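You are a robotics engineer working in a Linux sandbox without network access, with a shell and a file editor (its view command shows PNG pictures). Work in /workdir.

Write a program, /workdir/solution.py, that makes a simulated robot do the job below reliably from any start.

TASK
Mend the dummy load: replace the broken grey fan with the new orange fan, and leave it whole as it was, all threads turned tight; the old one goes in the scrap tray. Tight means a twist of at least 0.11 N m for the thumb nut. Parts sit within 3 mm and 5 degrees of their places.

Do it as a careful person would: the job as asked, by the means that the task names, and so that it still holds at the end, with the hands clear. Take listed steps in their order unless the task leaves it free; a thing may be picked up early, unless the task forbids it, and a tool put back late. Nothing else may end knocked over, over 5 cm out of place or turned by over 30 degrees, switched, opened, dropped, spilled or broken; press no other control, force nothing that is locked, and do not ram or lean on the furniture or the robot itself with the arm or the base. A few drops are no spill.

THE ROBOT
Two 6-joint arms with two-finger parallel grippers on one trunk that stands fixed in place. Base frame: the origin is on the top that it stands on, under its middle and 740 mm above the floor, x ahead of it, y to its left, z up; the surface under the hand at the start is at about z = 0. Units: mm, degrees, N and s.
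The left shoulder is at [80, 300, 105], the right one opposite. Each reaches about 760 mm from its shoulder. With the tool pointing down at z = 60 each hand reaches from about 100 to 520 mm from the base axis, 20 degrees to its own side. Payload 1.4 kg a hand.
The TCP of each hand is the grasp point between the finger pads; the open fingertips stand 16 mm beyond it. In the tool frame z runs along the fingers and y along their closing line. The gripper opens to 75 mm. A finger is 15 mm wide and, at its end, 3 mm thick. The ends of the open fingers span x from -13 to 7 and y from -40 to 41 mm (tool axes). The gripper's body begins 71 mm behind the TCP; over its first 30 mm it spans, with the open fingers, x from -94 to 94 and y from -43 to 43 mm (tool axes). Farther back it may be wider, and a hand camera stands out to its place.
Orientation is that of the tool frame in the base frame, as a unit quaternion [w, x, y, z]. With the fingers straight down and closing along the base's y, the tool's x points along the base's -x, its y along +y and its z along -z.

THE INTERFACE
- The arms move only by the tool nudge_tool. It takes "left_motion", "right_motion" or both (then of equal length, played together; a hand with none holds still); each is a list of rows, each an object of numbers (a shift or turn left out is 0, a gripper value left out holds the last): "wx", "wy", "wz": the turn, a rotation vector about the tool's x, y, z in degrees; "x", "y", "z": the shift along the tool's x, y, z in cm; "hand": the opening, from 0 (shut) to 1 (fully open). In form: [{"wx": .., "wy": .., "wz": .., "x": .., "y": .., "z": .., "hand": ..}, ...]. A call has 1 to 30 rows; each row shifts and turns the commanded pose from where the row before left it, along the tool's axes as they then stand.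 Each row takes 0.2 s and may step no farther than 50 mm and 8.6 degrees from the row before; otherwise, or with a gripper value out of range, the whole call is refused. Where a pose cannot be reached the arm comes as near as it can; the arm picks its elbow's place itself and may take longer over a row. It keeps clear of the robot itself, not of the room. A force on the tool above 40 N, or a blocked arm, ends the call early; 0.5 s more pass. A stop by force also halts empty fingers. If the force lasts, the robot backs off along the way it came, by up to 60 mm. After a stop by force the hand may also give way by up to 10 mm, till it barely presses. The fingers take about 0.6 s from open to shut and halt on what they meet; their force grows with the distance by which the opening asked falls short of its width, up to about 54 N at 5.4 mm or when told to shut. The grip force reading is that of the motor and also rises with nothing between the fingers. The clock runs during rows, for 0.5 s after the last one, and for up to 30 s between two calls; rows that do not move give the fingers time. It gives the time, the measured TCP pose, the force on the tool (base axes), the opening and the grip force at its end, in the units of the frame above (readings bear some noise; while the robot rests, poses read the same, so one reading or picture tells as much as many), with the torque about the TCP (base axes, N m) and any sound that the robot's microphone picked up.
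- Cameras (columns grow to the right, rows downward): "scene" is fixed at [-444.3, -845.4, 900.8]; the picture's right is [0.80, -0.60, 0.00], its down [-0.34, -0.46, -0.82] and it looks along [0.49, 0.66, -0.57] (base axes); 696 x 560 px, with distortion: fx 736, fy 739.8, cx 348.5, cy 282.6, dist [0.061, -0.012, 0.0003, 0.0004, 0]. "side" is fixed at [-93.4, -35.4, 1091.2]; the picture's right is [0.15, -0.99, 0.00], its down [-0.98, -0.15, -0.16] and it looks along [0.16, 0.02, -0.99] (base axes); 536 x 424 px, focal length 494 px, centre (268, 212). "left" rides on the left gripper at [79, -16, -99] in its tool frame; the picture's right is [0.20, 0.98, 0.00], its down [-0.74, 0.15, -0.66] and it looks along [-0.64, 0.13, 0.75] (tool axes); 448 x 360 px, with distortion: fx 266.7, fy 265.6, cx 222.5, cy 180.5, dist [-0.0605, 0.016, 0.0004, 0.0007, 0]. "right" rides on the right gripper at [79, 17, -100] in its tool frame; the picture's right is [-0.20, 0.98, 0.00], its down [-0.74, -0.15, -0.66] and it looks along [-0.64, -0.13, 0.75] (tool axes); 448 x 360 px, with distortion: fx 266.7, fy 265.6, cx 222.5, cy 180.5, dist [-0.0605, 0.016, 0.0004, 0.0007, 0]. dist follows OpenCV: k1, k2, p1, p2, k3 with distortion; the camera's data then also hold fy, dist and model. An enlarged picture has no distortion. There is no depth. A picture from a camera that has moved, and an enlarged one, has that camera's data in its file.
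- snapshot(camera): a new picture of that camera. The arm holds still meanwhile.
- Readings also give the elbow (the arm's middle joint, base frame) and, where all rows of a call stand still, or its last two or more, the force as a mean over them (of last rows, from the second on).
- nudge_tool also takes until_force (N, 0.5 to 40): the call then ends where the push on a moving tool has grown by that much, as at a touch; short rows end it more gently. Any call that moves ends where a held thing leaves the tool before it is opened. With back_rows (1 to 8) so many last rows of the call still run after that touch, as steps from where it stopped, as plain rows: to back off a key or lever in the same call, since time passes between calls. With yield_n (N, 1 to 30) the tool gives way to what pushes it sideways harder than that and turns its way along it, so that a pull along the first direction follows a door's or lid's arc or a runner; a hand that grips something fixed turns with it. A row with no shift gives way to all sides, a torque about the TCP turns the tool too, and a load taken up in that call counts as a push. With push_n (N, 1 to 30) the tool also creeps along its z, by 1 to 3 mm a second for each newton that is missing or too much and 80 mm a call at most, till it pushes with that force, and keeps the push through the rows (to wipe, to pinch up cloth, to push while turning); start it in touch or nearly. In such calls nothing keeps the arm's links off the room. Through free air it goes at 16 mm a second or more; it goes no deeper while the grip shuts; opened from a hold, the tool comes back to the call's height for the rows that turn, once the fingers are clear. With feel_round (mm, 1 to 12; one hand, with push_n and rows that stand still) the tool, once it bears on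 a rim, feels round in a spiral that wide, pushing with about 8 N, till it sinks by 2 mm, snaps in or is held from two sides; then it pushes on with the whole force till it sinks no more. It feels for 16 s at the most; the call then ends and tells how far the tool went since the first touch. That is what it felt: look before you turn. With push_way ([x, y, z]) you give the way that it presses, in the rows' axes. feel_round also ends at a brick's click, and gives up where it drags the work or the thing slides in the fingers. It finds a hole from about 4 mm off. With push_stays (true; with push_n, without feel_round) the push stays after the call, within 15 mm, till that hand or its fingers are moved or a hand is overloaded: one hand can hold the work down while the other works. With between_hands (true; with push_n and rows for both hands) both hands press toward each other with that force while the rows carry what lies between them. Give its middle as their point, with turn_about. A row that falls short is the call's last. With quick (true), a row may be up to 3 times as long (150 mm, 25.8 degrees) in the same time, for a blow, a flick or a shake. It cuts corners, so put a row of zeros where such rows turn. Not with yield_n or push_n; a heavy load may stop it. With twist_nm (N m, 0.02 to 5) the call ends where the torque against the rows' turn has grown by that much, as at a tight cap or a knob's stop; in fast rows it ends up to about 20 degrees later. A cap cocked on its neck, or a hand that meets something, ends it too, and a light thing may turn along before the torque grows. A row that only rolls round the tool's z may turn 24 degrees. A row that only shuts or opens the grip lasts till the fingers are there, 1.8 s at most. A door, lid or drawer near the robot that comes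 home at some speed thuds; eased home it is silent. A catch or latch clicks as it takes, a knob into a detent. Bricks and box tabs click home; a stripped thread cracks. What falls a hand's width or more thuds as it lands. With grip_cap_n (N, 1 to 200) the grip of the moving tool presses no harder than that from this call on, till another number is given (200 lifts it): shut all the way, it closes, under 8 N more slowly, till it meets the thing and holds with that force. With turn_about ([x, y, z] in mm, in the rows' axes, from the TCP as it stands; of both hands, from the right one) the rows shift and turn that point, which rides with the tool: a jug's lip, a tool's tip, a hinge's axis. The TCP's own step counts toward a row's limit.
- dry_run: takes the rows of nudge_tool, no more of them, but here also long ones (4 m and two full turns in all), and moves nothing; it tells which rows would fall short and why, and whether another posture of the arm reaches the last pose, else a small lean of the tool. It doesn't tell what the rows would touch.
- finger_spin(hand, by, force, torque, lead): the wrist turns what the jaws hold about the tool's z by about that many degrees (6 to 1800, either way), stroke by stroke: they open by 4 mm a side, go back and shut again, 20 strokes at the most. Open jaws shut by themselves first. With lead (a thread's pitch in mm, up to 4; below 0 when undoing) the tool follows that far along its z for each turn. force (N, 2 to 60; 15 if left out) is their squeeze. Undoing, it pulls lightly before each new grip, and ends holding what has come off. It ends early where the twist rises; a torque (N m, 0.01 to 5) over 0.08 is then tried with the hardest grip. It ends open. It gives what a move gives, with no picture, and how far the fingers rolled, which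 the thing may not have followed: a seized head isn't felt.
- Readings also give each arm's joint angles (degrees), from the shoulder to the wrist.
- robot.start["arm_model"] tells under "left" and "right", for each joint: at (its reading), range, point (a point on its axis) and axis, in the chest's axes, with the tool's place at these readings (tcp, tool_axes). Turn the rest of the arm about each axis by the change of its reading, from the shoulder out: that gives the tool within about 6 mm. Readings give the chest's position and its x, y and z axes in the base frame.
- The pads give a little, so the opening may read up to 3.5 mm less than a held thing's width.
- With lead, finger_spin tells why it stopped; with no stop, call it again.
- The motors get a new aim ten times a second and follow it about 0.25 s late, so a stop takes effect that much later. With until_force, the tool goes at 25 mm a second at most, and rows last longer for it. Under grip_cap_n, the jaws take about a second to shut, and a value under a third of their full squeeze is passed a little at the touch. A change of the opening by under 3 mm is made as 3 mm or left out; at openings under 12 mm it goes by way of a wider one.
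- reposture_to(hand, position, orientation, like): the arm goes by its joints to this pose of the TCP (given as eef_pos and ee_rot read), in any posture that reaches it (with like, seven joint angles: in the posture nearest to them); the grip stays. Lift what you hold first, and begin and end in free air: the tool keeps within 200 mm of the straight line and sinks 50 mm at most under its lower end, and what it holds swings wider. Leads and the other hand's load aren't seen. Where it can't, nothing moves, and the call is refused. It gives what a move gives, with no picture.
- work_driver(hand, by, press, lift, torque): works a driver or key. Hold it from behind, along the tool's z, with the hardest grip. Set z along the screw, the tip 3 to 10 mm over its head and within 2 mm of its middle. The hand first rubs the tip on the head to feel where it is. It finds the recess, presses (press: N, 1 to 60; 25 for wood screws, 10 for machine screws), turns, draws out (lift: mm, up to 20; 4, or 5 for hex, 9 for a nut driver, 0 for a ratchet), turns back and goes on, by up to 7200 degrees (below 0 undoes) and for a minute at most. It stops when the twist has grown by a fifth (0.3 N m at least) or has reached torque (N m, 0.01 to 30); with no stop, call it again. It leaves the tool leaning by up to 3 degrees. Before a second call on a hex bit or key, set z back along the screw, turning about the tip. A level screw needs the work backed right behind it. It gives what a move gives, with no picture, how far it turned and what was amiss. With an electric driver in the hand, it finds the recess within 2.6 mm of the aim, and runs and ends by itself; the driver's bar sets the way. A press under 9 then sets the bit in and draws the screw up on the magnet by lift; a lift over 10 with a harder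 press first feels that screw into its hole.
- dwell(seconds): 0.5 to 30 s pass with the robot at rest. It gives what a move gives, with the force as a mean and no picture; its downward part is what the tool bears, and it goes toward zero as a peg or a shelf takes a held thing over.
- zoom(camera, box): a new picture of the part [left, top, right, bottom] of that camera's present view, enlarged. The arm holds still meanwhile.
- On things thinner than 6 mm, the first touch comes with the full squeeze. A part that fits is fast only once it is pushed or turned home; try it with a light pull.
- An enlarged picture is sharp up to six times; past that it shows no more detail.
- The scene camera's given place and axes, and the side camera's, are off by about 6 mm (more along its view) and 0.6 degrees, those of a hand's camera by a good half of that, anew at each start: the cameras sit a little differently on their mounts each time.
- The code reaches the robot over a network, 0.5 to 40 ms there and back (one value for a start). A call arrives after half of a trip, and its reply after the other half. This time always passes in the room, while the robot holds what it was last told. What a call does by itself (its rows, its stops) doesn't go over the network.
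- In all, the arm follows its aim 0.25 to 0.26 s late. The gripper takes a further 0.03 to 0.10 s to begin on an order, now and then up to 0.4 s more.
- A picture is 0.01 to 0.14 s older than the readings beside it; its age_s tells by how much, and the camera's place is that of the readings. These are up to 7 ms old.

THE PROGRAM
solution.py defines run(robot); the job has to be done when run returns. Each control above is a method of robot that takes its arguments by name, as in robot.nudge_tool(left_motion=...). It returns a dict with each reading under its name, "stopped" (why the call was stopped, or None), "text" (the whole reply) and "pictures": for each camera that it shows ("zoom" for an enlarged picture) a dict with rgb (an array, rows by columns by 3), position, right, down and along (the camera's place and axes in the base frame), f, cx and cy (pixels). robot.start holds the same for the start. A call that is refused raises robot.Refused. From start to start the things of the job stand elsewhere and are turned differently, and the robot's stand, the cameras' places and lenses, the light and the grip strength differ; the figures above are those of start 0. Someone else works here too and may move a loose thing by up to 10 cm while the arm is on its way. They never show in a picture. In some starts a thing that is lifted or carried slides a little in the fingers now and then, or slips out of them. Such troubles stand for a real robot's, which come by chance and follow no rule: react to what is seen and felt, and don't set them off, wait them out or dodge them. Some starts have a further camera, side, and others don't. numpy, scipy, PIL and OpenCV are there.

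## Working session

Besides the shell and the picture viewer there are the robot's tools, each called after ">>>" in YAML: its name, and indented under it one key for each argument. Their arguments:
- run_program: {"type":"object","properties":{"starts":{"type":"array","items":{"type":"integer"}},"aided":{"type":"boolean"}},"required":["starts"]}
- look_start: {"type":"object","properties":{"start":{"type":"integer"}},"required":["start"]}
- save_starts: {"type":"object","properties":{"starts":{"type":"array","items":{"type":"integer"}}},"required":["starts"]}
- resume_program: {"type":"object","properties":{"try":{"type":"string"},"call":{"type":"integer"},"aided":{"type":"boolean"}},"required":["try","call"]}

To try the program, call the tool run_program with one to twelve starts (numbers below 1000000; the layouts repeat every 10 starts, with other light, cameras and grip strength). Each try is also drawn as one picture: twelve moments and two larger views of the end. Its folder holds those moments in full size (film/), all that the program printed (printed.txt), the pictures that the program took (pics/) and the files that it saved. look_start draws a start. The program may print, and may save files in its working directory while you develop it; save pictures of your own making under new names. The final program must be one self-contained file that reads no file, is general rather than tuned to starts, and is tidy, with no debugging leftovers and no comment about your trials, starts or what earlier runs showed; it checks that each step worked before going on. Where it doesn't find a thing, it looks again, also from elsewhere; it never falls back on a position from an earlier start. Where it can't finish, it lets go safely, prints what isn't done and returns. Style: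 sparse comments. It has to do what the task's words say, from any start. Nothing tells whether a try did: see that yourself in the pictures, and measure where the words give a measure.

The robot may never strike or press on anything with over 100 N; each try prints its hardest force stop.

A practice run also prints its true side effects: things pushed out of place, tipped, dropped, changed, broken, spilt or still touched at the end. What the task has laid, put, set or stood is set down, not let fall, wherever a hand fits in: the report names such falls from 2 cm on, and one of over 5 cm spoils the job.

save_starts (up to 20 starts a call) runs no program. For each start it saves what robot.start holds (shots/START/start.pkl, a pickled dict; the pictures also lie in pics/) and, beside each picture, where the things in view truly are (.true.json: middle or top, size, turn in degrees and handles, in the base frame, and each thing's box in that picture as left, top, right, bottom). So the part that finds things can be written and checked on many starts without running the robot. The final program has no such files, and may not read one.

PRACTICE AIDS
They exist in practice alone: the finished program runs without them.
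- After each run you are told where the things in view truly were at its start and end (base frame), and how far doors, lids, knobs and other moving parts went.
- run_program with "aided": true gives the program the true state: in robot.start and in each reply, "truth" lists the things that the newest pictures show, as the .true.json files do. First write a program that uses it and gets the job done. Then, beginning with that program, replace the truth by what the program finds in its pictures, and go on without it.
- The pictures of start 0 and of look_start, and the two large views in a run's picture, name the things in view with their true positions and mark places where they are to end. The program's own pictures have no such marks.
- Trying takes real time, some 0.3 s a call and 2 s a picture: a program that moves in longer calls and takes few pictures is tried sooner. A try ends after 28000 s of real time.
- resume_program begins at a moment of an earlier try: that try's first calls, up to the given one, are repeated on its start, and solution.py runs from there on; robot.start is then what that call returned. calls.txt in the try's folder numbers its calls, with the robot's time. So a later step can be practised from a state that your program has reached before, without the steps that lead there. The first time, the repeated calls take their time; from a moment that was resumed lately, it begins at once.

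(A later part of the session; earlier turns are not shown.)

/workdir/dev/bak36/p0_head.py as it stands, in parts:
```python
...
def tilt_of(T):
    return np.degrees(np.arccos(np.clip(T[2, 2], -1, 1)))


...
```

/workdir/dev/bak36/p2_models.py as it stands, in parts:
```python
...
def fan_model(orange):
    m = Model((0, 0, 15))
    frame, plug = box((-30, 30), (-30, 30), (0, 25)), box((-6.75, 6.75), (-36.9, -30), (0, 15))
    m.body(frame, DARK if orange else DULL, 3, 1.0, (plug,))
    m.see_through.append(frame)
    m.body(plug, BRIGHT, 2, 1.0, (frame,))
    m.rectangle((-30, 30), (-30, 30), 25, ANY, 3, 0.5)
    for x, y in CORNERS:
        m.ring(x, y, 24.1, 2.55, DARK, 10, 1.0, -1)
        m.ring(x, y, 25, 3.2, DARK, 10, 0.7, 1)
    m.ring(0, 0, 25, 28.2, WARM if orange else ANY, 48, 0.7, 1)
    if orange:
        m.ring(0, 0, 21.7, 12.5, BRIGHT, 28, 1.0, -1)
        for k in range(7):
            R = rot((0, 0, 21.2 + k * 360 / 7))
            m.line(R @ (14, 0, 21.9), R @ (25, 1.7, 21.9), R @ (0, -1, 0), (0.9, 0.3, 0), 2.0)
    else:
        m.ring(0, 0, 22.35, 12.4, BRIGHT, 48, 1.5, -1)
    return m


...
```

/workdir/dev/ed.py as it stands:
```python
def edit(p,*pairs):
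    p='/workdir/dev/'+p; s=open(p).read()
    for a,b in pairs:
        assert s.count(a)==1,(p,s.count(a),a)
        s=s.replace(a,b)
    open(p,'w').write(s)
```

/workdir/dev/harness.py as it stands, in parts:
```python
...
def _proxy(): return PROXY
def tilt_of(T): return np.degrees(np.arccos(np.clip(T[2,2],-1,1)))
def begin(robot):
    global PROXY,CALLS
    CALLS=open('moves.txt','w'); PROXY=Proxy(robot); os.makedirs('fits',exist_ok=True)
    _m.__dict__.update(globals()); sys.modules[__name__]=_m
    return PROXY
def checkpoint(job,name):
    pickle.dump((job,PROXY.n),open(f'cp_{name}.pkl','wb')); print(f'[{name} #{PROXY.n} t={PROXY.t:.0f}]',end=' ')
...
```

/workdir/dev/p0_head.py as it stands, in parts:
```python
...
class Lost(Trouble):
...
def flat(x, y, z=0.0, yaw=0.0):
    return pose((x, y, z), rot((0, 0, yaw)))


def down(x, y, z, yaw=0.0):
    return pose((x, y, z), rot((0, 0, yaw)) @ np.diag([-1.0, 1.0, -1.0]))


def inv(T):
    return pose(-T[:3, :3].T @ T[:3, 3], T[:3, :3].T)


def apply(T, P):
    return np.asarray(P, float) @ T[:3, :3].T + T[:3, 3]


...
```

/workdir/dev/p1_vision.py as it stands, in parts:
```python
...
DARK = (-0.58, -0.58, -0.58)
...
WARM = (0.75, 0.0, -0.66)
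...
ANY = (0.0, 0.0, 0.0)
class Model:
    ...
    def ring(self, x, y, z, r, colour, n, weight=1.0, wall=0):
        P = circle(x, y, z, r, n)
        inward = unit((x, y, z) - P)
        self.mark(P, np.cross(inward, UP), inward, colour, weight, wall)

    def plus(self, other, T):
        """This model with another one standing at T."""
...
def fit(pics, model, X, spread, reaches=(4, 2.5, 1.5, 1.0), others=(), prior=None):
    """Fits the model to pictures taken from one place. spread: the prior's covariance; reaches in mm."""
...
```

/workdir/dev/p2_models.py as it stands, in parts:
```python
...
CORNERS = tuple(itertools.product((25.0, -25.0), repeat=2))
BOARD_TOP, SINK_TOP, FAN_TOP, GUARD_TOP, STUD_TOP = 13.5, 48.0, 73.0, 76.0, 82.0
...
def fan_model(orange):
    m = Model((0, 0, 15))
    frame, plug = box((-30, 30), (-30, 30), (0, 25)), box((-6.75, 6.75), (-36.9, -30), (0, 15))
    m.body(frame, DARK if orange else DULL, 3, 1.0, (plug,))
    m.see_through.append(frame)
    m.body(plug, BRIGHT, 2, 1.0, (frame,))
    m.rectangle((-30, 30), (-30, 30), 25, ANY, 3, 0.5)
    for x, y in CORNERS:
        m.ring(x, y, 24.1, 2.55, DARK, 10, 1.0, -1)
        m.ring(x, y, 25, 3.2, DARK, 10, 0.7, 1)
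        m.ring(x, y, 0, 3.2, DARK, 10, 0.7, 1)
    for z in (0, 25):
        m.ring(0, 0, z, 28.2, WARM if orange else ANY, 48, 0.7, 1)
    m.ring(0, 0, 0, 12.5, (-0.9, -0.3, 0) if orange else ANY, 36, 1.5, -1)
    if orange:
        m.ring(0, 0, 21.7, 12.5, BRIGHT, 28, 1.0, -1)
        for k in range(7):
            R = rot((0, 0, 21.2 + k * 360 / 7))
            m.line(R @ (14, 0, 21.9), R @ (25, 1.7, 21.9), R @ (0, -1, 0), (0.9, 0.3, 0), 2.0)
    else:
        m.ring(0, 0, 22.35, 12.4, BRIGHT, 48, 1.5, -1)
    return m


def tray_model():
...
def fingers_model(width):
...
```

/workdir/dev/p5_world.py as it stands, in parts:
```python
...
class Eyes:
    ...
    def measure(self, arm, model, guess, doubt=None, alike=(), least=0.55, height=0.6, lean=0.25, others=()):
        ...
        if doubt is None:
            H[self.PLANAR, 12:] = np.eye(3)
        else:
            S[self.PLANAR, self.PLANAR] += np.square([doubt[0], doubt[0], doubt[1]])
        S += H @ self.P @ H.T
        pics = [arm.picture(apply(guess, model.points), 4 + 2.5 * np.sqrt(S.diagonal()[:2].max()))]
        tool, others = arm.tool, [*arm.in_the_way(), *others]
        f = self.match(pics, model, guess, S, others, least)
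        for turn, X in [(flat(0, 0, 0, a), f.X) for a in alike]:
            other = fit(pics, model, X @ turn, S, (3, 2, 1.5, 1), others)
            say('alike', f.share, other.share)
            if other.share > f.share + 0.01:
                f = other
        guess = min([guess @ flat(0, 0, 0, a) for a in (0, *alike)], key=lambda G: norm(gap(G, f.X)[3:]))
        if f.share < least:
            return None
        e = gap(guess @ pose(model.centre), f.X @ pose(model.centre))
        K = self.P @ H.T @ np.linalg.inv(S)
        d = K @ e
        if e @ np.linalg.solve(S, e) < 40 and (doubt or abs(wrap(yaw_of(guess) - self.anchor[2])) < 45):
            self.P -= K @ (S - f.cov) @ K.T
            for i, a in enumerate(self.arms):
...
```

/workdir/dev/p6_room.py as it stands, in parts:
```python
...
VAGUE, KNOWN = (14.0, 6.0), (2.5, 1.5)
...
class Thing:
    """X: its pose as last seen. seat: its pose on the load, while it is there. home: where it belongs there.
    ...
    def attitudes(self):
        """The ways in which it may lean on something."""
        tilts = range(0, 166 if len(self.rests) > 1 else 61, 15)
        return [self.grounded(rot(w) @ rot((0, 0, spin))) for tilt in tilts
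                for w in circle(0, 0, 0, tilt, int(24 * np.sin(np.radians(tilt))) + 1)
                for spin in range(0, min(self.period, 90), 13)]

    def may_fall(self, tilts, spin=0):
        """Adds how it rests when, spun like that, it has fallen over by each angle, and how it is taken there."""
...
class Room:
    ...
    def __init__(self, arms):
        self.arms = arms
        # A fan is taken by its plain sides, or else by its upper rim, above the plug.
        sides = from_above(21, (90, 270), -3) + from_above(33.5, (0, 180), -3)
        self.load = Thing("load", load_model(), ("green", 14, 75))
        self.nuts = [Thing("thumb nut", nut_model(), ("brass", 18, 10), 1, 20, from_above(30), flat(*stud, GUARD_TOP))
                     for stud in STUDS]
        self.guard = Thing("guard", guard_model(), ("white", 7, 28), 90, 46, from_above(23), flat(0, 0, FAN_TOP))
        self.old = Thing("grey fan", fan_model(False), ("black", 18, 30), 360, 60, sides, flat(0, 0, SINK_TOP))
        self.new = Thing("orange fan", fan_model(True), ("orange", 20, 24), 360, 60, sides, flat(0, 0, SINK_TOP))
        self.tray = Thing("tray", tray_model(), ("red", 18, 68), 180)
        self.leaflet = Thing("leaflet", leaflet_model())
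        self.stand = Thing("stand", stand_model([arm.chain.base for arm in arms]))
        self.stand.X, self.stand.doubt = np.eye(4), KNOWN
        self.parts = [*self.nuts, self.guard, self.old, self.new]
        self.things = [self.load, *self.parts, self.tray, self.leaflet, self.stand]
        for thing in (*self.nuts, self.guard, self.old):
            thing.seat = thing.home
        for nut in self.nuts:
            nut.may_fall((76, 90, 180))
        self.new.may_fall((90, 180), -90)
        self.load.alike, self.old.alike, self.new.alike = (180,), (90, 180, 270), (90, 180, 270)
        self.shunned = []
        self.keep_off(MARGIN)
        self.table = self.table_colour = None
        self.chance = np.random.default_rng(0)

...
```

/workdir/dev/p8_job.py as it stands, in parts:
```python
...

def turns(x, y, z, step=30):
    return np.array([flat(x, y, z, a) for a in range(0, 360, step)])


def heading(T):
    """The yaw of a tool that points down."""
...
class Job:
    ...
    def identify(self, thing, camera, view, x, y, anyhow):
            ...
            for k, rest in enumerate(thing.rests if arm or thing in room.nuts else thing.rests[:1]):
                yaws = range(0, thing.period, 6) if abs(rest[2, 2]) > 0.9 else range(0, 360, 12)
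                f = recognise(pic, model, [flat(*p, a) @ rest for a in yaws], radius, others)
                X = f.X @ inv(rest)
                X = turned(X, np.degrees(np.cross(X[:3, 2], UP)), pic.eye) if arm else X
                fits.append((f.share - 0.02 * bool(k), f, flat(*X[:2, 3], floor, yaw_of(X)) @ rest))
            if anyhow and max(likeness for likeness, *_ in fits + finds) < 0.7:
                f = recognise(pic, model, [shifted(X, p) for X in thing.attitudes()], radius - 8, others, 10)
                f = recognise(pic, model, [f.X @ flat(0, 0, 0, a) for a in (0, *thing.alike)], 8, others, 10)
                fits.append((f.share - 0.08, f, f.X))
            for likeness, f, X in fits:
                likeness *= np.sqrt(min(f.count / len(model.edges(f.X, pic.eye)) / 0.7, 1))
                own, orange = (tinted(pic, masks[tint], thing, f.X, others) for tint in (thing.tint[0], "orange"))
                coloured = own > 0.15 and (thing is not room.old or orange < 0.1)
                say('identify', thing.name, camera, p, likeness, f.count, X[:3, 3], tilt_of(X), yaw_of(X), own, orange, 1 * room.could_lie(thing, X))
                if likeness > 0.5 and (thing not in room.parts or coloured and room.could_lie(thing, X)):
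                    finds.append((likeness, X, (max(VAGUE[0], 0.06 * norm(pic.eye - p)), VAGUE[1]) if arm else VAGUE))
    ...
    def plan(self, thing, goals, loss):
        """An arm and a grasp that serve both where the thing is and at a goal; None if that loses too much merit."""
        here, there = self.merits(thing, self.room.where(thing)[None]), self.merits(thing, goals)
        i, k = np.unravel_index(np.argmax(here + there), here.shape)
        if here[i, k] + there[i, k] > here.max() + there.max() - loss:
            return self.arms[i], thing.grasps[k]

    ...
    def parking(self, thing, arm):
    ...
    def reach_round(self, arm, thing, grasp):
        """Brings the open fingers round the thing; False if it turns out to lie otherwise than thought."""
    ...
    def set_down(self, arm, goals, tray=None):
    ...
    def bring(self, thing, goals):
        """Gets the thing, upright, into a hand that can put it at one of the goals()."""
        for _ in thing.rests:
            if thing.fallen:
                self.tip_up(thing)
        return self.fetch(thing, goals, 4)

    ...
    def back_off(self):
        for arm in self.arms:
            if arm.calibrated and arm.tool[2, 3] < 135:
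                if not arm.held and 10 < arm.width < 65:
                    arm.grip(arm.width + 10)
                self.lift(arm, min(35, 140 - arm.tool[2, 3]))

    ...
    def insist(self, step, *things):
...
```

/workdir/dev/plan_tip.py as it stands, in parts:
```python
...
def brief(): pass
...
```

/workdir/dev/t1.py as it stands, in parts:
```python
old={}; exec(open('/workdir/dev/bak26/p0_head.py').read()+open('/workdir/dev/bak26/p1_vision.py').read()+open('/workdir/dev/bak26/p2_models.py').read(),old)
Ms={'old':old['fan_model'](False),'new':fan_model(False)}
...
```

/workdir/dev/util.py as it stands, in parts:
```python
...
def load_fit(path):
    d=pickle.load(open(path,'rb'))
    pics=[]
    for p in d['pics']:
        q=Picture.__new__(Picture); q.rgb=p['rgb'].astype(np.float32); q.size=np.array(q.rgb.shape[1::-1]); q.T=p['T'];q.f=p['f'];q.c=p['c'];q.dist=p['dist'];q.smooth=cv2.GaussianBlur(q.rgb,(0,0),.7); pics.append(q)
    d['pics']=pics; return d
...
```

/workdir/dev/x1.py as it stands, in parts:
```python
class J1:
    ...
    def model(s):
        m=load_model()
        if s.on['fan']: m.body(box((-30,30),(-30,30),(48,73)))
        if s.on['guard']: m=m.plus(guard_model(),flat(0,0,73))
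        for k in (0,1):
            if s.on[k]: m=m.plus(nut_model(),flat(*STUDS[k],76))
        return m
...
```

View /workdir/v/up.png

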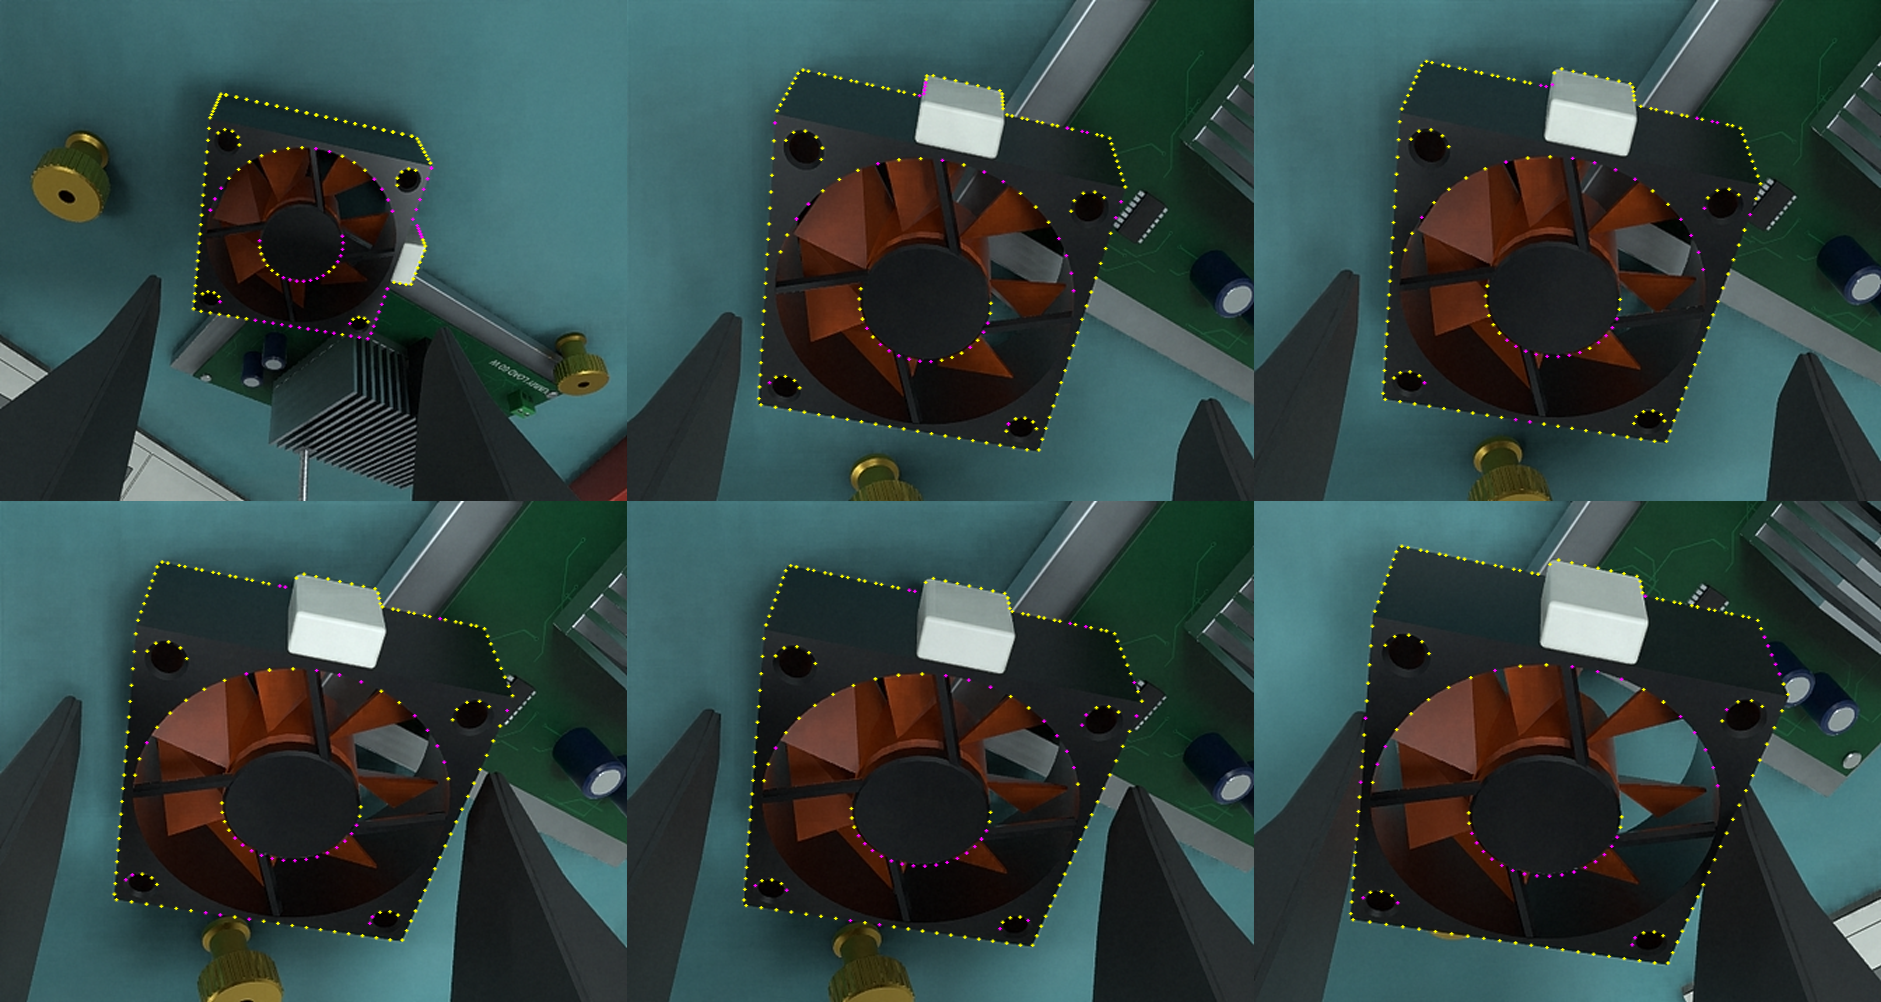

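```bash
cd /workdir/dev; python3 - <<'E'
from ed import edit
edit('p2_models.py',
('''        m.ring(x, y, 0, 3.2, DARK, 10, 0.7, 1)
    for z in (0, 25):
        m.ring(0, 0, z, 28.2, WARM if orange else ANY, 48, 0.7, 1)
    m.ring(0, 0, 0, 12.5, (-0.9, -0.3, 0) if orange else ANY, 36, 1.5, -1)
''','''    m.ring(0, 0, 25, 28.2, WARM if orange else ANY, 48, 0.7, 1)
'''),
('''(0.9, 0.3, 0), 2.0)
''','''(0.9, 0.3, 0), 2.0)
        for x, y in CORNERS:
            m.ring(x, y, 0, 3.2, DARK, 10, 0.7, 1)
        m.ring(0, 0, 0, 28.2, WARM, 48, 0.7, 1)
        m.ring(0, 0, 0, 12.5, (-0.9, -0.3, 0), 36, 1.5)
'''))
edit('p5_world.py',
('''        for turn, X in [(flat(0, 0, 0, a), f.X) for a in alike]:
            other = fit(pics, model, X @ turn, S, (3, 2, 1.5, 1), others)
''','''        for X in [f.X @ turn for turn in alike]:
            other = fit(pics, model, X, S, (3, 2, 1.5, 1), others)
'''),
("guess = min([guess @ flat(0, 0, 0, a) for a in (0, *alike)], key","guess = min([guess, *(guess @ turn for turn in alike)], key"))
edit('p6_room.py',
("        self.load.alike, self.old.alike, self.new.alike = (180,), (90, 180, 270), (90, 180, 270)\n",
'''        square = turns(0, 0, 0, 90)
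        self.load.alike, self.old.alike = [square[2]], list(square[1:])
        self.new.alike = [*square[1:], *square @ down(0, 0, FAN_TOP - SINK_TOP)]
'''),
("166 if len(self.rests) > 1 else 61","166 if self.period == 1 else 61"))
edit('p8_job.py',
("[f.X @ flat(0, 0, 0, a) for a in (0, *thing.alike)]","[f.X, *(f.X @ turn for turn in thing.alike)]"),
('''def turns(x, y, z, step=30):
    return np.array([flat(x, y, z, a) for a in range(0, 360, step)])


''',''))
edit('p0_head.py',('''def inv(T):''','''def turns(x, y, z, step=30):
    return np.array([flat(x, y, z, a) for a in range(0, 360, step)])


def inv(T):'''))
open('util.py','a').write("\ndef tilt_of(T): return np.degrees(np.arccos(np.clip(T[2,2],-1,1)))\n")
E
cd /workdir; cat > /tmp/t.py <<'E'
import re
A=fan_model(True); B=fan_model(True); s,c,st,w,u=B.outlines[1]; B.outlines[1]=(s,c,st,w,())
alike=[*turns(0,0,0,90),*turns(0,0,0,90)@down(0,0,25)]
fs=[]
for run in sorted(glob.glob('runs/025_*'))+sorted(glob.glob('runs/023_*')):
    L=open(run+'/moves.txt').read().split('\n'); inside=False
    for i,l in enumerate(L):
        if 'done put the grey' in l: inside=True
        if 'done fit the orange' in l: inside=False
        if inside and l.strip().startswith('fit ') and 'alike' in L[i+1]: fs.append(run+'/'+l.split()[1]+'.pkl')
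fs+=sorted(glob.glob('runs/036_start17/fits/025[35]*.pkl'))
for f in fs:
    d=load_fit(f); row=[]
    if d['X'][2,3]>40: continue
    for M in (A,B):
        sh=[fit(d['pics'],M,d['X']@T,d['spread'],(3,2,1.5,1),[(fingers_model(75),d['tool'])]).share for T in alike]
        k=int(np.argmax(sh)); row.append(f'k{k} {sh[k]:.2f} turn {sh[k]-max(x for i,x in enumerate(sh) if i!=k and i//4==k//4):.3f} flip {sh[k]-max(x for i,x in enumerate(sh) if i//4!=k//4):.3f}')
    print(f[5:27],' | '.join(row))
E
dev/mk /tmp/t.py; (timeout 400 dev/mk dev/plan_tip.py fan 1 2 > /tmp/plan_a.txt 2>&1 & timeout 400 dev/mk dev/plan_tip.py 1 2 > /tmp/plan_b.txt 2>&1; wait); cut -c1-330 /tmp/plan_a.txt; grep -c . /tmp/plan_b.txt; grep FAIL /tmp/plan_b.txt | cut -c1-250
```

```text
025_start60/fits/0198_ k0 0.80 turn 0.128 flip 0.142 | k0 0.80 turn 0.127 flip 0.180
025_start60/fits/0219_ k0 0.84 turn 0.143 flip 0.219 | k0 0.83 turn 0.133 flip 0.249
025_start61/fits/0195_ k0 0.69 turn 0.125 flip 0.139 | k0 0.69 turn 0.125 flip 0.159
025_start62/fits/0201_ k0 0.79 turn 0.176 flip 0.235 | k0 0.79 turn 0.179 flip 0.235
025_start63/fits/0187_ k0 0.89 turn 0.189 flip 0.276 | k0 0.87 turn 0.170 flip 0.253
025_start64/fits/0205_ k0 0.83 turn 0.156 flip 0.220 | k0 0.83 turn 0.155 flip 0.217
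025_start65/fits/0196_ k0 0.86 turn 0.149 flip 0.231 | k0 0.86 turn 0.149 flip 0.233
025_start66/fits/0205_ k0 0.82 turn 0.200 flip 0.286 | k0 0.80 turn 0.181 flip 0.264
025_start67/fits/0176_ k0 0.84 turn 0.133 flip 0.232 | k0 0.84 turn 0.130 flip 0.233
025_start68/fits/0182_ k0 0.77 turn 0.137 flip 0.212 | k0 0.77 turn 0.139 flip 0.218
025_start69/fits/0192_ k0 0.75 turn 0.184 flip 0.245 | k0 0.75 turn 0.191 flip 0.251
023_start50/fits/0187_ k0 0.82 turn 0.144 flip 0.153 | k0 0.82 turn 0.141 flip 0.193
023_start50/fits/0233_ k0 0.84 turn 0.133 flip 0.202 | k0 0.84 turn 0.133 flip 0.202
023_start51/fits/0209_ k0 0.82 turn 0.116 flip 0.204 | k0 0.80 turn 0.103 flip 0.185
023_start52/fits/0190_ k0 0.75 turn 0.170 flip 0.254 | k0 0.75 turn 0.172 flip 0.253
023_start53/fits/0193_ k0 0.84 turn 0.199 flip 0.257 | k0 0.84 turn 0.199 flip 0.260
023_start54/fits/0190_ k0 0.83 turn 0.141 flip 0.256 | k0 0.84 turn 0.146 flip 0.256
023_start55/fits/0187_ k0 0.84 turn 0.129 flip 0.213 | k0 0.84 turn 0.128 flip 0.219
023_start56/fits/0198_ k2 0.09 turn 0.002 flip 0.018 | k6 0.09 turn 0.020 flip 0.002
023_start56/fits/0207_ k0 0.82 turn 0.130 flip 0.193 | k0 0.81 turn 0.127 flip 0.243
023_start57/fits/0184_ k5 0.14 turn 0.001 flip 0.025 | k7 0.14 turn 0.003 flip 0.023
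023_start57/fits/0192_ k0 0.84 turn 0.175 flip 0.230 | k0 0.84 turn 0.178 flip 0.236
023_start58/fits/0180_ k0 0.81 turn 0.126 flip 0.206 | k0 0.80 turn 0.119 flip 0.205
023_start59/fits/0226_ k0 0.77 turn 0.178 flip 0.239 | k0 0.77 turn 0.180 flip 0.254
036_start17/fits/0253_ k2 0.61 turn 0.066 flip 0.007 | k2 0.60 turn 0.058 flip 0.003
036_start17/fits/0255_ k5 0.75 turn 0.071 flip 0.059 | k5 0.75 turn 0.076 flip 0.061
1 0 4s k2 at [253. 220.] gap 6 l:orang/f59 @299,480 [k2 tilt0 z-0.0 lean0] l:orang/f149 (c3) @299,480 [k1 tilt10 z1.7 lean44] l:orang/f115 @58,539 [k1 tilt0 z-0.0 lean0] l:orang/f94 (c6) @60,624 [k0 tilt10 z5.2 lean44] l:orangf117 (o26) (o26) (c7)
1 1 4s k2 at [295.  30.] gap 4 @239,-139 [k2 tilt0 z6.0 lean0] !Lost('the orange fan is not where it was r:orang/f53 @239,-141 [k2 tilt0 z-0.0 lean0] r:orang/f50 @339,-140 [k1 tilt10 z1.7 lean44] r:orang/f116 @319,-159 [k1 tilt0 z-0.0 lean0] r:orang/f148 (c6) @324,-137 [k0 tilt10 z5.2 lean44] r:orangf107
1 2 11s k2 at [118. -89.] gap 32 !Trouble('no hand can bring the orange fa !Trouble('no hand can bring the orange fa !Trouble('no hand can bring the orange fa !Trouble('no hand can bring the orange fa !Trouble('no hand can bring the orange fa !Trouble('no hand can bring the orange fa !Trouble('no hand can bring the orange fa !Tr
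1 3 5s k2 at [325. 432.] gap 3 l:orang/f143 (o55) @183,105 [k2 tilt0 z-0.0 lean25] l:orang/f85 (o54) (o28) @219,0 [k1 tilt10 z1.7 lean44] l:orang/f156 (o28) @179,39 [k1 tilt0 z-0.0 lean0] l:orang/f134 (c6) (o32) @244,17 [k0 tilt10 z5.2 lean44] l:orangf149 (o32)
1 4 9s k2 at [464. 331.] gap 3 l:orang/f166 (o54) @199,159 [k2 tilt0 z-0.0 lean0] l:orang/f71 (o53) (o49) @100,80 [k1 tilt10 z1.7 lean44] l:orang/f64 (o54) (o25) @84,119 [k1 tilt0 z-0.0 lean25] l:orang/f35 !NoWay('the arm finds no free way') l:orang/f30 (o72) (o71) @140,100 [k1 tilt0 z-0.0 lean0] l:orang/f65 (o39) (c6) (o22) @11
1 5 5s k2 at [377. 455.] gap 1 l:orang/f137 (o32) @260,160 [k2 tilt0 z-0.0 lean0] l:orang/f86 (o30) (o46) @100,80 [k1 tilt10 z1.7 lean44] l:orang/f66 (o49) (o69) (c8) @113,120 [k1 tilt0 z-0.0 lean25] l:orang/f64 (o68) (c5) (o28) @115,77 [k0 tilt10 z5.2 lean44] l:orang^f45 (o28)
1 6 4s k2 at [ 305. -150.] gap 3 r:orang/f48 (o17) @259,-253 [k2 tilt0 z-0.0 lean25] r:orang/f56 @239,-559 [k1 tilt10 z1.7 lean44] r:orang/f115 (o51) (o43) @200,-519 [k1 tilt0 z-0.0 lean0] r:orang/f112 (c6) @79,-604 [k0 tilt10 z5.2 lean44] r:orangf104 (o45) (o30)
1 7 3s k2 at [414. 178.] gap 4 l:orang/f171 (c5) (o18) (c-0) @121,-58 [k1 tilt10 z1.7 lean55] l:orang/f150 (o63) @119,-60 [k1 tilt0 z-0.0 lean0] l:orang/f172 (c6) @140,-104 [k0 tilt10 z5.2 lean44] l:orangf134 rest:r237,-268 (c6)
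1 8 4s k2 at [284. -96.] gap 5 r:orang/f64 (o25) @165,-496 [k2 tilt0 z-0.0 lean25] r:orang/f84 @319,-479 [k1 tilt10 z1.7 lean44] r:orang/f111 @240,-539 [k1 tilt0 z-0.0 lean0] r:orang/f146 (c6) @222,-564 [k0 tilt10 z5.2 lean44] r:orangf108
1 9 4s k2 at [251. 253.] gap 2 l:orang/f23 @199,560 [k2 tilt0 z-0.0 lean0] l:orang/f124 @179,559 [k1 tilt10 z1.7 lean44] l:orang/f101 @160,559 [k1 tilt0 z-0.0 lean0] l:orang/f138 (c6) @79,624 [k0 tilt10 z5.2 lean44] l:orangf119
2 0 0s k2 at [55. 80.] gap 8 !Lost('the orange fan lies where no hand  !Lost('the orange fan lies where no hand  !Lost('the orange fan lies where no hand  !Lost('the orange fan lies where no hand  !Lost('the orange fan lies where no hand  !Lost('the orange fan lies where no hand  !Lost('the orange fan lies where no hand  !Lost('
2 1 4s k2 at [ 74. -70.] gap 6 (c8) @123,539 [k2 tilt0 z6.0 lean0] !Lost('the orange fan is not where it was l:orang/f110 @19,617 [k1 tilt10 z1.7 lean55] l:orang/f115 @38,579 [k1 tilt0 z-0.0 lean0] l:orang/f130 (c6) @40,624 [k0 tilt10 z5.2 lean44] l:orangf116
2 2 0s k2 at [119. 156.] gap 9 !Lost('the orange fan lies where no hand  !Lost('the orange fan lies where no hand  !Lost('the orange fan lies where no hand  !Lost('the orange fan lies where no hand  !Lost('the orange fan lies where no hand  !Lost('the orange fan lies where no hand  !Lost('the orange fan lies where no hand  !Lost
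2 3 7s k2 at [471. 300.] gap 10 l:orang/f172 @223,65 [k2 tilt0 z-0.0 lean25] l:orang/f109 @239,40 [k1 tilt10 z1.7 lean44] l:orang/f167 @200,80 [k1 tilt0 z-0.0 lean0] l:orang/f96 !NoWay("a place is out of the arm's reach l:orang/f109 @199,79 [k1 tilt0 z-0.0 lean0] l:orang/f116 (c6) (o30) @180,-24 [k0 tilt10 z5.2 lean44] l:orangf1
2 4 5s k2 at [255. 194.] gap 23 l:orang/f67 (o47) (o47) @199,159 [k2 tilt0 z-0.0 lean0] l:orang/f71 (o53) @140,60 [k1 tilt10 z1.7 lean44] l:orang/f94 (o21) (o34) @140,100 [k1 tilt0 z-0.0 lean0] l:orang/f65 (o39) (c6) (o51) (c8) @115,97 [k0 tilt10 z5.2 lean44] l:orangf52 (o61) (o63)
2 5 4s k2 at [290. 187.] gap 17 l:orang/f83 (o18) @239,159 [k2 tilt0 z-0.0 lean0] l:orang/f74 (o30) @219,139 [k1 tilt10 z1.7 lean44] l:orang/f94 (o32) (c8) (o26) @244,142 [k0 tilt10 z5.2 lean44] l:orangf93 (o26)
2 6 6s k2 at [120.  89.] gap 3 @263,120 [k2 tilt0 z6.0 lean0] !Lost('the orange fan is not where it was l:orang/f116 @260,399 [k2 tilt0 z-0.0 lean0] l:orang/f79 (o49) (o50) @339,459 [k1 tilt10 z1.7 lean44] l:orang/f117 @279,460 [k1 tilt0 z-0.0 lean0] l:orang/f105 !NoWay("a place is out of the arm's reach l:orang/f125 @260,439 [k
2 7 7s k2 at [421. 194.] gap 13 l:orang/f167 @180,60 [k2 tilt0 z-0.0 lean0] l:orang/f92 (o18) @160,60 [k1 tilt10 z1.7 lean44] l:orang/f104 @180,60 [k1 tilt0 z-0.0 lean0] l:orang/f88 (o27) (c6) (o18) @140,-104 [k0 tilt10 z5.2 lean44] l:orangf134 rest:r237,-268 (c6)
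2 8 0s k2 at [311. -82.] gap 2 !Lost('the orange fan lies where no hand  !Lost('the orange fan lies where no hand  !Lost('the orange fan lies where no hand  !Lost('the orange fan lies where no hand  !Lost('the orange fan lies where no hand  !Lost('the orange fan lies where no hand  !Lost('the orange fan lies where no hand  !Lost
2 9 0s k2 at [ 36. 130.] gap 11 !Lost('the orange fan lies where no hand  !Lost('the orange fan lies where no hand  !Lost('the orange fan lies where no hand  !Lost('the orange fan lies where no hand  !Lost('the orange fan lies where no hand  !Lost('the orange fan lies where no hand  !Lost('the orange fan lies where no hand  !Los
20
```

```bash
cd /workdir; cat > dev/x12.py <<'E'
# turns the orange fan upside down first, then does the job
_seek=Job.seek
def seek(s,thing,pics=None):
    _seek(s,thing,pics)
    if pics is None:
        key={'thumb nut':'thumb nut','guard':'white fan guard','grey fan':'broken grey fan','orange fan':'new orange fan'}.get(thing.name)
        print(f'#{PROXY.n} found k{thing.fallen} {apply(thing.X,thing.model.centre).round()} tilt {tilt_of(thing.X):.0f} truth',[(t['centre'],t['tilt']) for t in PROXY.truth if t['name']==key and 'centre' in t],end=' ')
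Job.seek=seek
_tip=Job.tip_up
def tip_up(s,t):
    _tip(s,t); print(f'#{PROXY.n} tipped k{t.fallen}',[(x['centre'],x['tilt']) for x in PROXY.truth if x['name']=='new orange fan' and 'centre' in x])
Job.tip_up=tip_up
def run(robot):
    W=time.time(); robot=begin(robot); j=Job(robot); r=j.room
    j.insist(j.survey); real=r.new; F=down(0,0,25)
    j.insist(lambda: j.reach_round(*(lambda p:(p[0],real,p[1]))(j.plan(real,real.X[None],np.inf)))); j.back_off()
    fake=Thing('orange fan',Model((0,0,10)).plus(real.model,F),real.tint,360,60,real.holds[0],real.home); fake.may_fall((90,180),-90)
    fake.X,fake.doubt=real.X@inv(F),KNOWN
    def swap(a,b):
        r.new=b; r.parts[r.parts.index(a)]=b; r.things[r.things.index(a)]=b
    swap(real,fake)
    def flip():
        while fake.fallen: j.tip_up(fake)
    j.insist(flip); swap(fake,real); real.X=flat(*fake.X[:2,3]); real.doubt=VAGUE
    j.back_off(); checkpoint(j,'flipped')
    first=[1]
    def go():
        if first: first.pop(); raise Lost(real)
        goals=j.parking(real,j.main); j.set_down(j.bring(real,lambda:goals),goals)
    j.insist(go); print('RIGHTED',brief())
    for arm in j.arms: j.insist(j.withdraw,arm)
    print(f'wall {time.time()-W:.0f} cpu {time.process_time():.0f}')
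E
dev/build dev/x12.py
```

```text
(no output)
```

>>> run_program:
  starts: [13,16,17,18,19]
  aided: true

```text
start 13: the program crashed; ended at 431 s after 203 calls; force stops 0; side effects: none; picture: runs/038_start13/film.png
truly, at the start (base frame, mm): dummy load middle [342.0, 303.0, 41.0], turned -79.0 degrees; new orange fan middle [135.0, 28.0, 13.0], turned 62.0 degrees; white fan guard middle [342.0, 303.0, 81.0], turned -79.0 degrees; thumb nut middle [313.0, 322.0, 88.0], turned -79.0 degrees; thumb nut middle [372.0, 283.0, 88.0], turned -79.0 degrees; broken grey fan middle [339.0, 302.0, 61.0], turned -79.0 degrees; scrap tray top [436.0, 555.0, 4.0], turned -111.0 degrees; fan leaflet middle [534.0, 117.0, 133.0], turned -124.0 degrees; scrap tray middle [436.0, 555.0, 14.0], turned -111.0 degrees
truly, at the end (base frame, mm): dummy load middle [342.0, 303.0, 41.0], turned -79.0 degrees; new orange fan middle [173.0, 22.0, 34.0], turned 118.0 degrees; white fan guard middle [342.0, 303.0, 81.0], turned -79.0 degrees; thumb nut middle [313.0, 322.0, 88.0], turned -79.0 degrees; thumb nut middle [372.0, 283.0, 88.0], turned -79.0 degrees; broken grey fan middle [339.0, 302.0, 61.0], turned -79.0 degrees; scrap tray top [436.0, 555.0, 4.0], turned -111.0 degrees; fan leaflet middle [534.0, 117.0, 133.0], turned -124.0 degrees
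)
#86 found k1 [182.  16.  30.] tilt 90 truth [([174.0, 22.0, 34.0], 90)] #100 TROUBLE Lost('the orange fan is not where it was')
#115 found k1 [184.  17.  30.] tilt 90 truth [([174.0, 22.0, 34.0], 90)] #118 TROUBLE Lost('the orange fan is not where it was')
#130 found k1 [167.  22.  30.] tilt 90 truth [([174.0, 22.0, 34.0], 90)] #132 TROUBLE Lost('the orange fan is not where it was')
#137 found k1 [161.  19.  30.] tilt 90 truth [([174.0, 22.0, 34.0], 90)] #141 TROUBLE Lost('the orange fan is not where it was')
#157 found k1 [184.  17.  30.] tilt 90 truth [([174.0, 22.0, 34.0], 90)] #160 TROUBLE Lost('the orange fan is not where it was')
#172 found k1 [167.  22.  30.] tilt 90 truth [([174.0, 22.0, 34.0], 90)] #174 TROUBLE Lost('the orange fan is not where it was')
#179 found k1 [161.  19.  30.] tilt 90 truth [([174.0, 22.0, 34.0], 90)] #187 TROUBLE Lost('the orange fan is not where it was')
#201 found k1 [168.  22.  30.] tilt 90 truth [([173.0, 22.0, 34.0], 90)] #203 TROUBLE Lost('the orange fan is not where it was')
Traceback (most recent call last):
  File "solution.py", line 2238, in run
    j.insist(flip); swap(fake,real); real.X=flat(*fake.X[:2,3]); real.doubt=VAGUE
    ~~~~~~~~^^^^^^
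  File "solution.py", line 2112, in insist
    return step(*things)
  File "solution.py", line 2237, in flip
    while fake.fallen: j.tip_up(fake)
                       ~~~~~~~~^^^^^^
  File "solution.py", line 2225, in tip_up
    _tip(s,t); print(f'#{PROXY.n} tipped k{t.fallen}',[(x['centre'],x['tilt']) for x in PROXY.truth if x['name']=='new orange fan' and 'centre' in x])
    ~~~~^^^^^
  File "solution.py", line 1815, in tip_up
    self.set_down(self.fetch(thing, lambda: goals, 7), goals)
                  ~~~~~~~~~~^^^^^^^^^^^^^^^^^^^^^^^^^
  File "solution.py", line 1833, in fetch
    self.take(arm, thing, grasp)
    ~~~~~~~~~^^^^^^^^^^^^^^^^^^^
  File "solution.py", line 1685, in take
    if not self.reach_round(arm, thing, grasp):
           ~~~~~~~~~~~~~~~~^^^^^^^^^^^^^^^^^^^
  File "solution.py", line 1667, in reach_round
    if norm(gap(X, self.look(arm, thing)) / (12, 12, 12, 20, 20, 10)) > 1:
                   ~~~~~~~~~^^^^^^^^^^^^
  File "solution.py", line 1511, in look
    raise Lost(host)
<run_path>.Lost: the orange fan is not where it was

start 16: the program ran to its end; ended at 377 s after 214 calls; force stops 0; side effects: none; picture: runs/038_start16/film.png
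truly, at the start (base frame, mm): dummy load middle [170.0, -21.0, 41.0], turned -119.0 degrees; new orange fan middle [243.0, -321.0, 13.0], turned 28.0 degrees; white fan guard middle [170.0, -21.0, 81.0], turned -119.0 degrees; thumb nut middle [160.0, 13.0, 88.0], turned -119.0 degrees; thumb nut middle [179.0, -55.0, 88.0], turned -119.0 degrees; broken grey fan middle [167.0, -20.0, 61.0], turned -119.0 degrees; scrap tray top [256.0, 260.0, 4.0], turned -82.0 degrees; scrap tray middle [256.0, 260.0, 14.0], turned -82.0 degrees; fan leaflet middle [454.0, -116.0, 133.0], turned -92.0 degrees
truly, at the end (base frame, mm): dummy load middle [170.0, -21.0, 41.0], turned -119.0 degrees; new orange fan middle [262.0, -139.0, 13.0], turned -30.0 degrees; white fan guard middle [170.0, -21.0, 81.0], turned -119.0 degrees; thumb nut middle [160.0, 13.0, 88.0], turned -119.0 degrees; thumb nut middle [179.0, -55.0, 88.0], turned -119.0 degrees; broken grey fan middle [167.0, -20.0, 61.0], turned -119.0 degrees; scrap tray top [256.0, 260.0, 4.0], turned -82.0 degrees; scrap tray middle [256.0, 260.0, 14.0], turned -82.0 degrees; fan leaflet middle [454.0, -116.0, 133.0], turned -92.0 degrees
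#54 tipped k1 [([253.0, -479.0, 34.0], 90)]
#91 tipped k0 [([313.0, -479.0, 13.0], 180)]
[flipped #92 t=122] #92 TROUBLE Lost('the orange fan is not where it was')
#108 found k2 [ 322. -477.   10.] tilt 180 truth [([313.0, -479.0, 13.0], 180)]    #145 nudge_tool {} w=22.9 stopped in row 4 (right hand): the held thing left the tool; the commanded pose is now the measured one
#145 TROUBLE Lost('the orange fan is not where it was')
#160 found k2 [ 289. -482.   10.] tilt 180 truth [([281.0, -486.0, 13.0], 180)]    #180 nudge_tool {} w=23.7 stopped in row 18 (right hand): the held thing left the tool; the commanded pose is now the measured one
#180 TROUBLE Lost('the orange fan is not where it was')
#188 found k0 [ 288. -530.   15.] tilt 0 truth [([281.0, -535.0, 13.0], 180)] RIGHTED dum[170,-21,41]y-119t0 ora[262,-139,13]y-30t180 fan[170,-21,81]y-119t0 thu[160,13,88]y-119t0 thu[179,-55,88]y-119t0 gre[167,-20,61]y-119t0 scr[256,260,14]y-82t0
wall 639 cpu 155

start 17: the program ran to its end; ended at 397 s after 240 calls; force stops 0; side effects: none; picture: runs/038_start17/film.png
truly, at the start (base frame, mm): dummy load middle [325.0, 254.0, 41.0], turned -112.0 degrees; new orange fan middle [105.0, 78.0, 13.0], turned 112.0 degrees; white fan guard middle [325.0, 254.0, 81.0], turned -112.0 degrees; thumb nut middle [311.0, 286.0, 88.0], turned -112.0 degrees; thumb nut middle [339.0, 221.0, 88.0], turned -112.0 degrees; broken grey fan middle [322.0, 255.0, 61.0], turned -112.0 degrees; scrap tray top [384.0, 493.0, 4.0], turned -167.0 degrees; scrap tray middle [384.0, 493.0, 14.0], turned -167.0 degrees; fan leaflet middle [563.0, 115.0, 133.0], turned -141.0 degrees
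truly, at the end (base frame, mm): dummy load middle [325.0, 254.0, 41.0], turned -112.0 degrees; new orange fan middle [213.0, 103.0, 13.0], turned -149.0 degrees; white fan guard middle [325.0, 254.0, 81.0], turned -112.0 degrees; thumb nut middle [311.0, 286.0, 88.0], turned -112.0 degrees; thumb nut middle [339.0, 221.0, 88.0], turned -112.0 degrees; broken grey fan middle [322.0, 255.0, 61.0], turned -112.0 degrees; scrap tray top [384.0, 493.0, 4.0], turned -167.0 degrees; scrap tray middle [384.0, 493.0, 14.0], turned -167.0 degrees; fan leaflet middle [563.0, 115.0, 133.0], turned -141.0 degrees
#49 tipped k1 [([175.0, 0.0, 34.0], 90)]
#76 TROUBLE Lost('the orange fan is not where it was')
#105 found k1 [127.  48.  30.] tilt 90 truth [([140.0, 43.0, 34.0], 90)] #128 tipped k0 [([120.0, 48.0, 13.0], 180)]
[flipped #129 t=212] #129 TROUBLE Lost('the orange fan is not where it was')
#144 found k2 [123.  50.  10.] tilt 180 truth [([120.0, 48.0, 13.0], 180)] #173 tipped k1 [([153.0, -34.0, 34.0], 90)]
#214 tipped k0 [([157.0, 9.0, 13.0], 0)]
#214 TROUBLE Trouble('no hand can bring the orange fan to its place')
RIGHTED dum[325,254,41]y-112t0 ora[213,103,13]y-149t0 fan[325,254,81]y-112t0 thu[311,286,88]y-112t0 thu[339,221,88]y-112t0 gre[322,255,61]y-112t0 scr[384,493,14]y-167t0
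wall 677 cpu 129

start 18: the program crashed; ended at 425 s after 245 calls; force stops 0; side effects: none; picture: runs/038_start18/film.png
truly, at the start (base frame, mm): dummy load middle [184.0, -133.0, 41.0], turned -45.0 degrees; new orange fan middle [261.0, 52.0, 13.0], turned 66.0 degrees; white fan guard middle [184.0, -133.0, 81.0], turned -45.0 degrees; thumb nut middle [149.0, -133.0, 88.0], turned -45.0 degrees; thumb nut middle [219.0, -133.0, 88.0], turned -45.0 degrees; broken grey fan middle [182.0, -136.0, 61.0], turned -45.0 degrees; scrap tray top [172.0, 184.0, 4.0], turned -89.0 degrees; scrap tray middle [172.0, 184.0, 14.0], turned -89.0 degrees; fan leaflet middle [452.0, -41.0, 133.0], turned -98.0 degrees
truly, at the end (base frame, mm): dummy load middle [184.0, -133.0, 41.0], turned -45.0 degrees; new orange fan middle [339.0, 399.0, 34.0], turned 29.0 degrees; white fan guard middle [184.0, -133.0, 81.0], turned -45.0 degrees; thumb nut middle [149.0, -133.0, 88.0], turned -45.0 degrees; thumb nut middle [219.0, -133.0, 88.0], turned -45.0 degrees; broken grey fan middle [182.0, -136.0, 61.0], turned -45.0 degrees; scrap tray top [172.0, 184.0, 4.0], turned -89.0 degrees; fan leaflet middle [452.0, -41.0, 133.0], turned -98.0 degrees; scrap tray middle [172.0, 184.0, 14.0], turned -89.0 degrees
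80 truth [([335.0, 327.0, 13.0], 0)] #89 tipped k1 [([381.0, 363.0, 34.0], 90)]
#128 TROUBLE Lost('the orange fan is not where it was')
#137 found k1 [343. 394.  30.] tilt 90 truth [([339.0, 399.0, 34.0], 90)] #141 TROUBLE Lost('the orange fan is not where it was')
#158 found k1 [341. 398.  30.] tilt 90 truth [([339.0, 399.0, 34.0], 90)] #162 TROUBLE Lost('the orange fan is not where it was')
#176 found k1 [341. 398.  30.] tilt 90 truth [([339.0, 399.0, 34.0], 90)] #180 TROUBLE Lost('the orange fan is not where it was')
#193 found k1 [341. 398.  30.] tilt 90 truth [([339.0, 399.0, 34.0], 90)] #197 TROUBLE Lost('the orange fan is not where it was')
#211 found k1 [342. 398.  30.] tilt 90 truth [([339.0, 399.0, 34.0], 90)] #213 TROUBLE Lost('the orange fan is not where it was')
#226 found k1 [341. 398.  30.] tilt 90 truth [([339.0, 399.0, 34.0], 90)] #228 TROUBLE Lost('the orange fan is not where it was')
#241 found k1 [341. 398.  30.] tilt 90 truth [([339.0, 399.0, 34.0], 90)] #245 TROUBLE Lost('the orange fan is not where it was')
Traceback (most recent call last):
  File "solution.py", line 2238, in run
    j.insist(flip); swap(fake,real); real.X=flat(*fake.X[:2,3]); real.doubt=VAGUE
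    ~~~~~~~~^^^^^^
  File "solution.py", line 2112, in insist
    return step(*things)
  File "solution.py", line 2237, in flip
    while fake.fallen: j.tip_up(fake)
                       ~~~~~~~~^^^^^^
  File "solution.py", line 2225, in tip_up
    _tip(s,t); print(f'#{PROXY.n} tipped k{t.fallen}',[(x['centre'],x['tilt']) for x in PROXY.truth if x['name']=='new orange fan' and 'centre' in x])
    ~~~~^^^^^
  File "solution.py", line 1815, in tip_up
    self.set_down(self.fetch(thing, lambda: goals, 7), goals)
                  ~~~~~~~~~~^^^^^^^^^^^^^^^^^^^^^^^^^
  File "solution.py", line 1829, in fetch
    self.take(plan[0], thing, plan[1])
    ~~~~~~~~~^^^^^^^^^^^^^^^^^^^^^^^^^
  File "solution.py", line 1685, in take
    if not self.reach_round(arm, thing, grasp):
           ~~~~~~~~~~~~~~~~^^^^^^^^^^^^^^^^^^^
  File "solution.py", line 1673, in reach_round
    T = raised(self.look(arm, thing) @ grasp, height)
               ~~~~~~~~~^^^^^^^^^^^^
  File "solution.py", line 1511, in look
    raise Lost(host)
<run_path>.Lost: the orange fan is not where it was

start 19: the program crashed; ended at 625 s after 250 calls; force stops 0; side effects: none; picture: runs/038_start19/film.png
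truly, at the start (base frame, mm): dummy load middle [167.0, 124.0, 41.0], turned -68.0 degrees; new orange fan middle [186.0, -73.0, 13.0], turned 153.0 degrees; white fan guard middle [167.0, 124.0, 81.0], turned -68.0 degrees; thumb nut middle [135.0, 139.0, 88.0], turned -68.0 degrees; thumb nut middle [200.0, 110.0, 88.0], turned -68.0 degrees; broken grey fan middle [164.0, 123.0, 61.0], turned -68.0 degrees; scrap tray top [219.0, 392.0, 4.0], turned -90.0 degrees; scrap tray middle [219.0, 392.0, 14.0], turned -90.0 degrees; fan leaflet middle [463.0, 52.0, 133.0], turned -75.0 degrees
truly, at the end (base frame, mm): dummy load middle [167.0, 124.0, 41.0], turned -68.0 degrees; new orange fan middle [205.0, -26.0, 34.0], turned -152.0 degrees; white fan guard middle [167.0, 124.0, 81.0], turned -68.0 degrees; thumb nut middle [135.0, 139.0, 88.0], turned -68.0 degrees; thumb nut middle [200.0, 110.0, 88.0], turned -68.0 degrees; broken grey fan middle [164.0, 123.0, 61.0], turned -68.0 degrees; scrap tray top [219.0, 392.0, 4.0], turned -90.0 degrees; scrap tray middle [219.0, 392.0, 14.0], turned -90.0 degrees; fan leaflet middle [463.0, 52.0, 133.0], turned -75.0 degrees
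 -48.  30.] tilt 90 truth [([207.0, -40.0, 34.0], 90)] #108 TROUBLE Lost('the orange fan is not where it was')
#132 found k1 [212. -42.  30.] tilt 90 truth [([205.0, -26.0, 34.0], 90)] #134 TROUBLE Lost('the orange fan is not where it was')
#152 found k1 [210. -34.  30.] tilt 90 truth [([205.0, -26.0, 34.0], 90)] #154 TROUBLE Lost('the orange fan is not where it was')
#168 found k1 [199. -26.  30.] tilt 90 truth [([205.0, -26.0, 34.0], 90)] #172 TROUBLE Lost('the orange fan is not where it was')
#190 found k1 [211. -33.  30.] tilt 90 truth [([205.0, -26.0, 34.0], 90)] #192 TROUBLE Lost('the orange fan is not where it was')
#210 found k1 [211. -41.  30.] tilt 90 truth [([205.0, -26.0, 34.0], 90)] #212 TROUBLE Lost('the orange fan is not where it was')
#226 found k1 [199. -26.  30.] tilt 90 truth [([205.0, -26.0, 34.0], 90)] #230 TROUBLE Lost('the orange fan is not where it was')
#248 found k1 [210. -34.  30.] tilt 90 truth [([205.0, -26.0, 34.0], 90)] #250 TROUBLE Lost('the orange fan is not where it was')
Traceback (most recent call last):
  File "solution.py", line 2238, in run
    j.insist(flip); swap(fake,real); real.X=flat(*fake.X[:2,3]); real.doubt=VAGUE
    ~~~~~~~~^^^^^^
  File "solution.py", line 2112, in insist
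    return step(*things)
  File "solution.py", line 2237, in flip
    while fake.fallen: j.tip_up(fake)
                       ~~~~~~~~^^^^^^
  File "solution.py", line 2225, in tip_up
    _tip(s,t); print(f'#{PROXY.n} tipped k{t.fallen}',[(x['centre'],x['tilt']) for x in PROXY.truth if x['name']=='new orange fan' and 'centre' in x])
    ~~~~^^^^^
  File "solution.py", line 1815, in tip_up
    self.set_down(self.fetch(thing, lambda: goals, 7), goals)
                  ~~~~~~~~~~^^^^^^^^^^^^^^^^^^^^^^^^^
  File "solution.py", line 1829, in fetch
    self.take(plan[0], thing, plan[1])
    ~~~~~~~~~^^^^^^^^^^^^^^^^^^^^^^^^^
  File "solution.py", line 1685, in take
    if not self.reach_round(arm, thing, grasp):
           ~~~~~~~~~~~~~~~~^^^^^^^^^^^^^^^^^^^
  File "solution.py", line 1667, in reach_round
    if norm(gap(X, self.look(arm, thing)) / (12, 12, 12, 20, 20, 10)) > 1:
                   ~~~~~~~~~^^^^^^^^^^^^
  File "solution.py", line 1511, in look
    raise Lost(host)
<run_path>.Lost: the orange fan is not where it was
```

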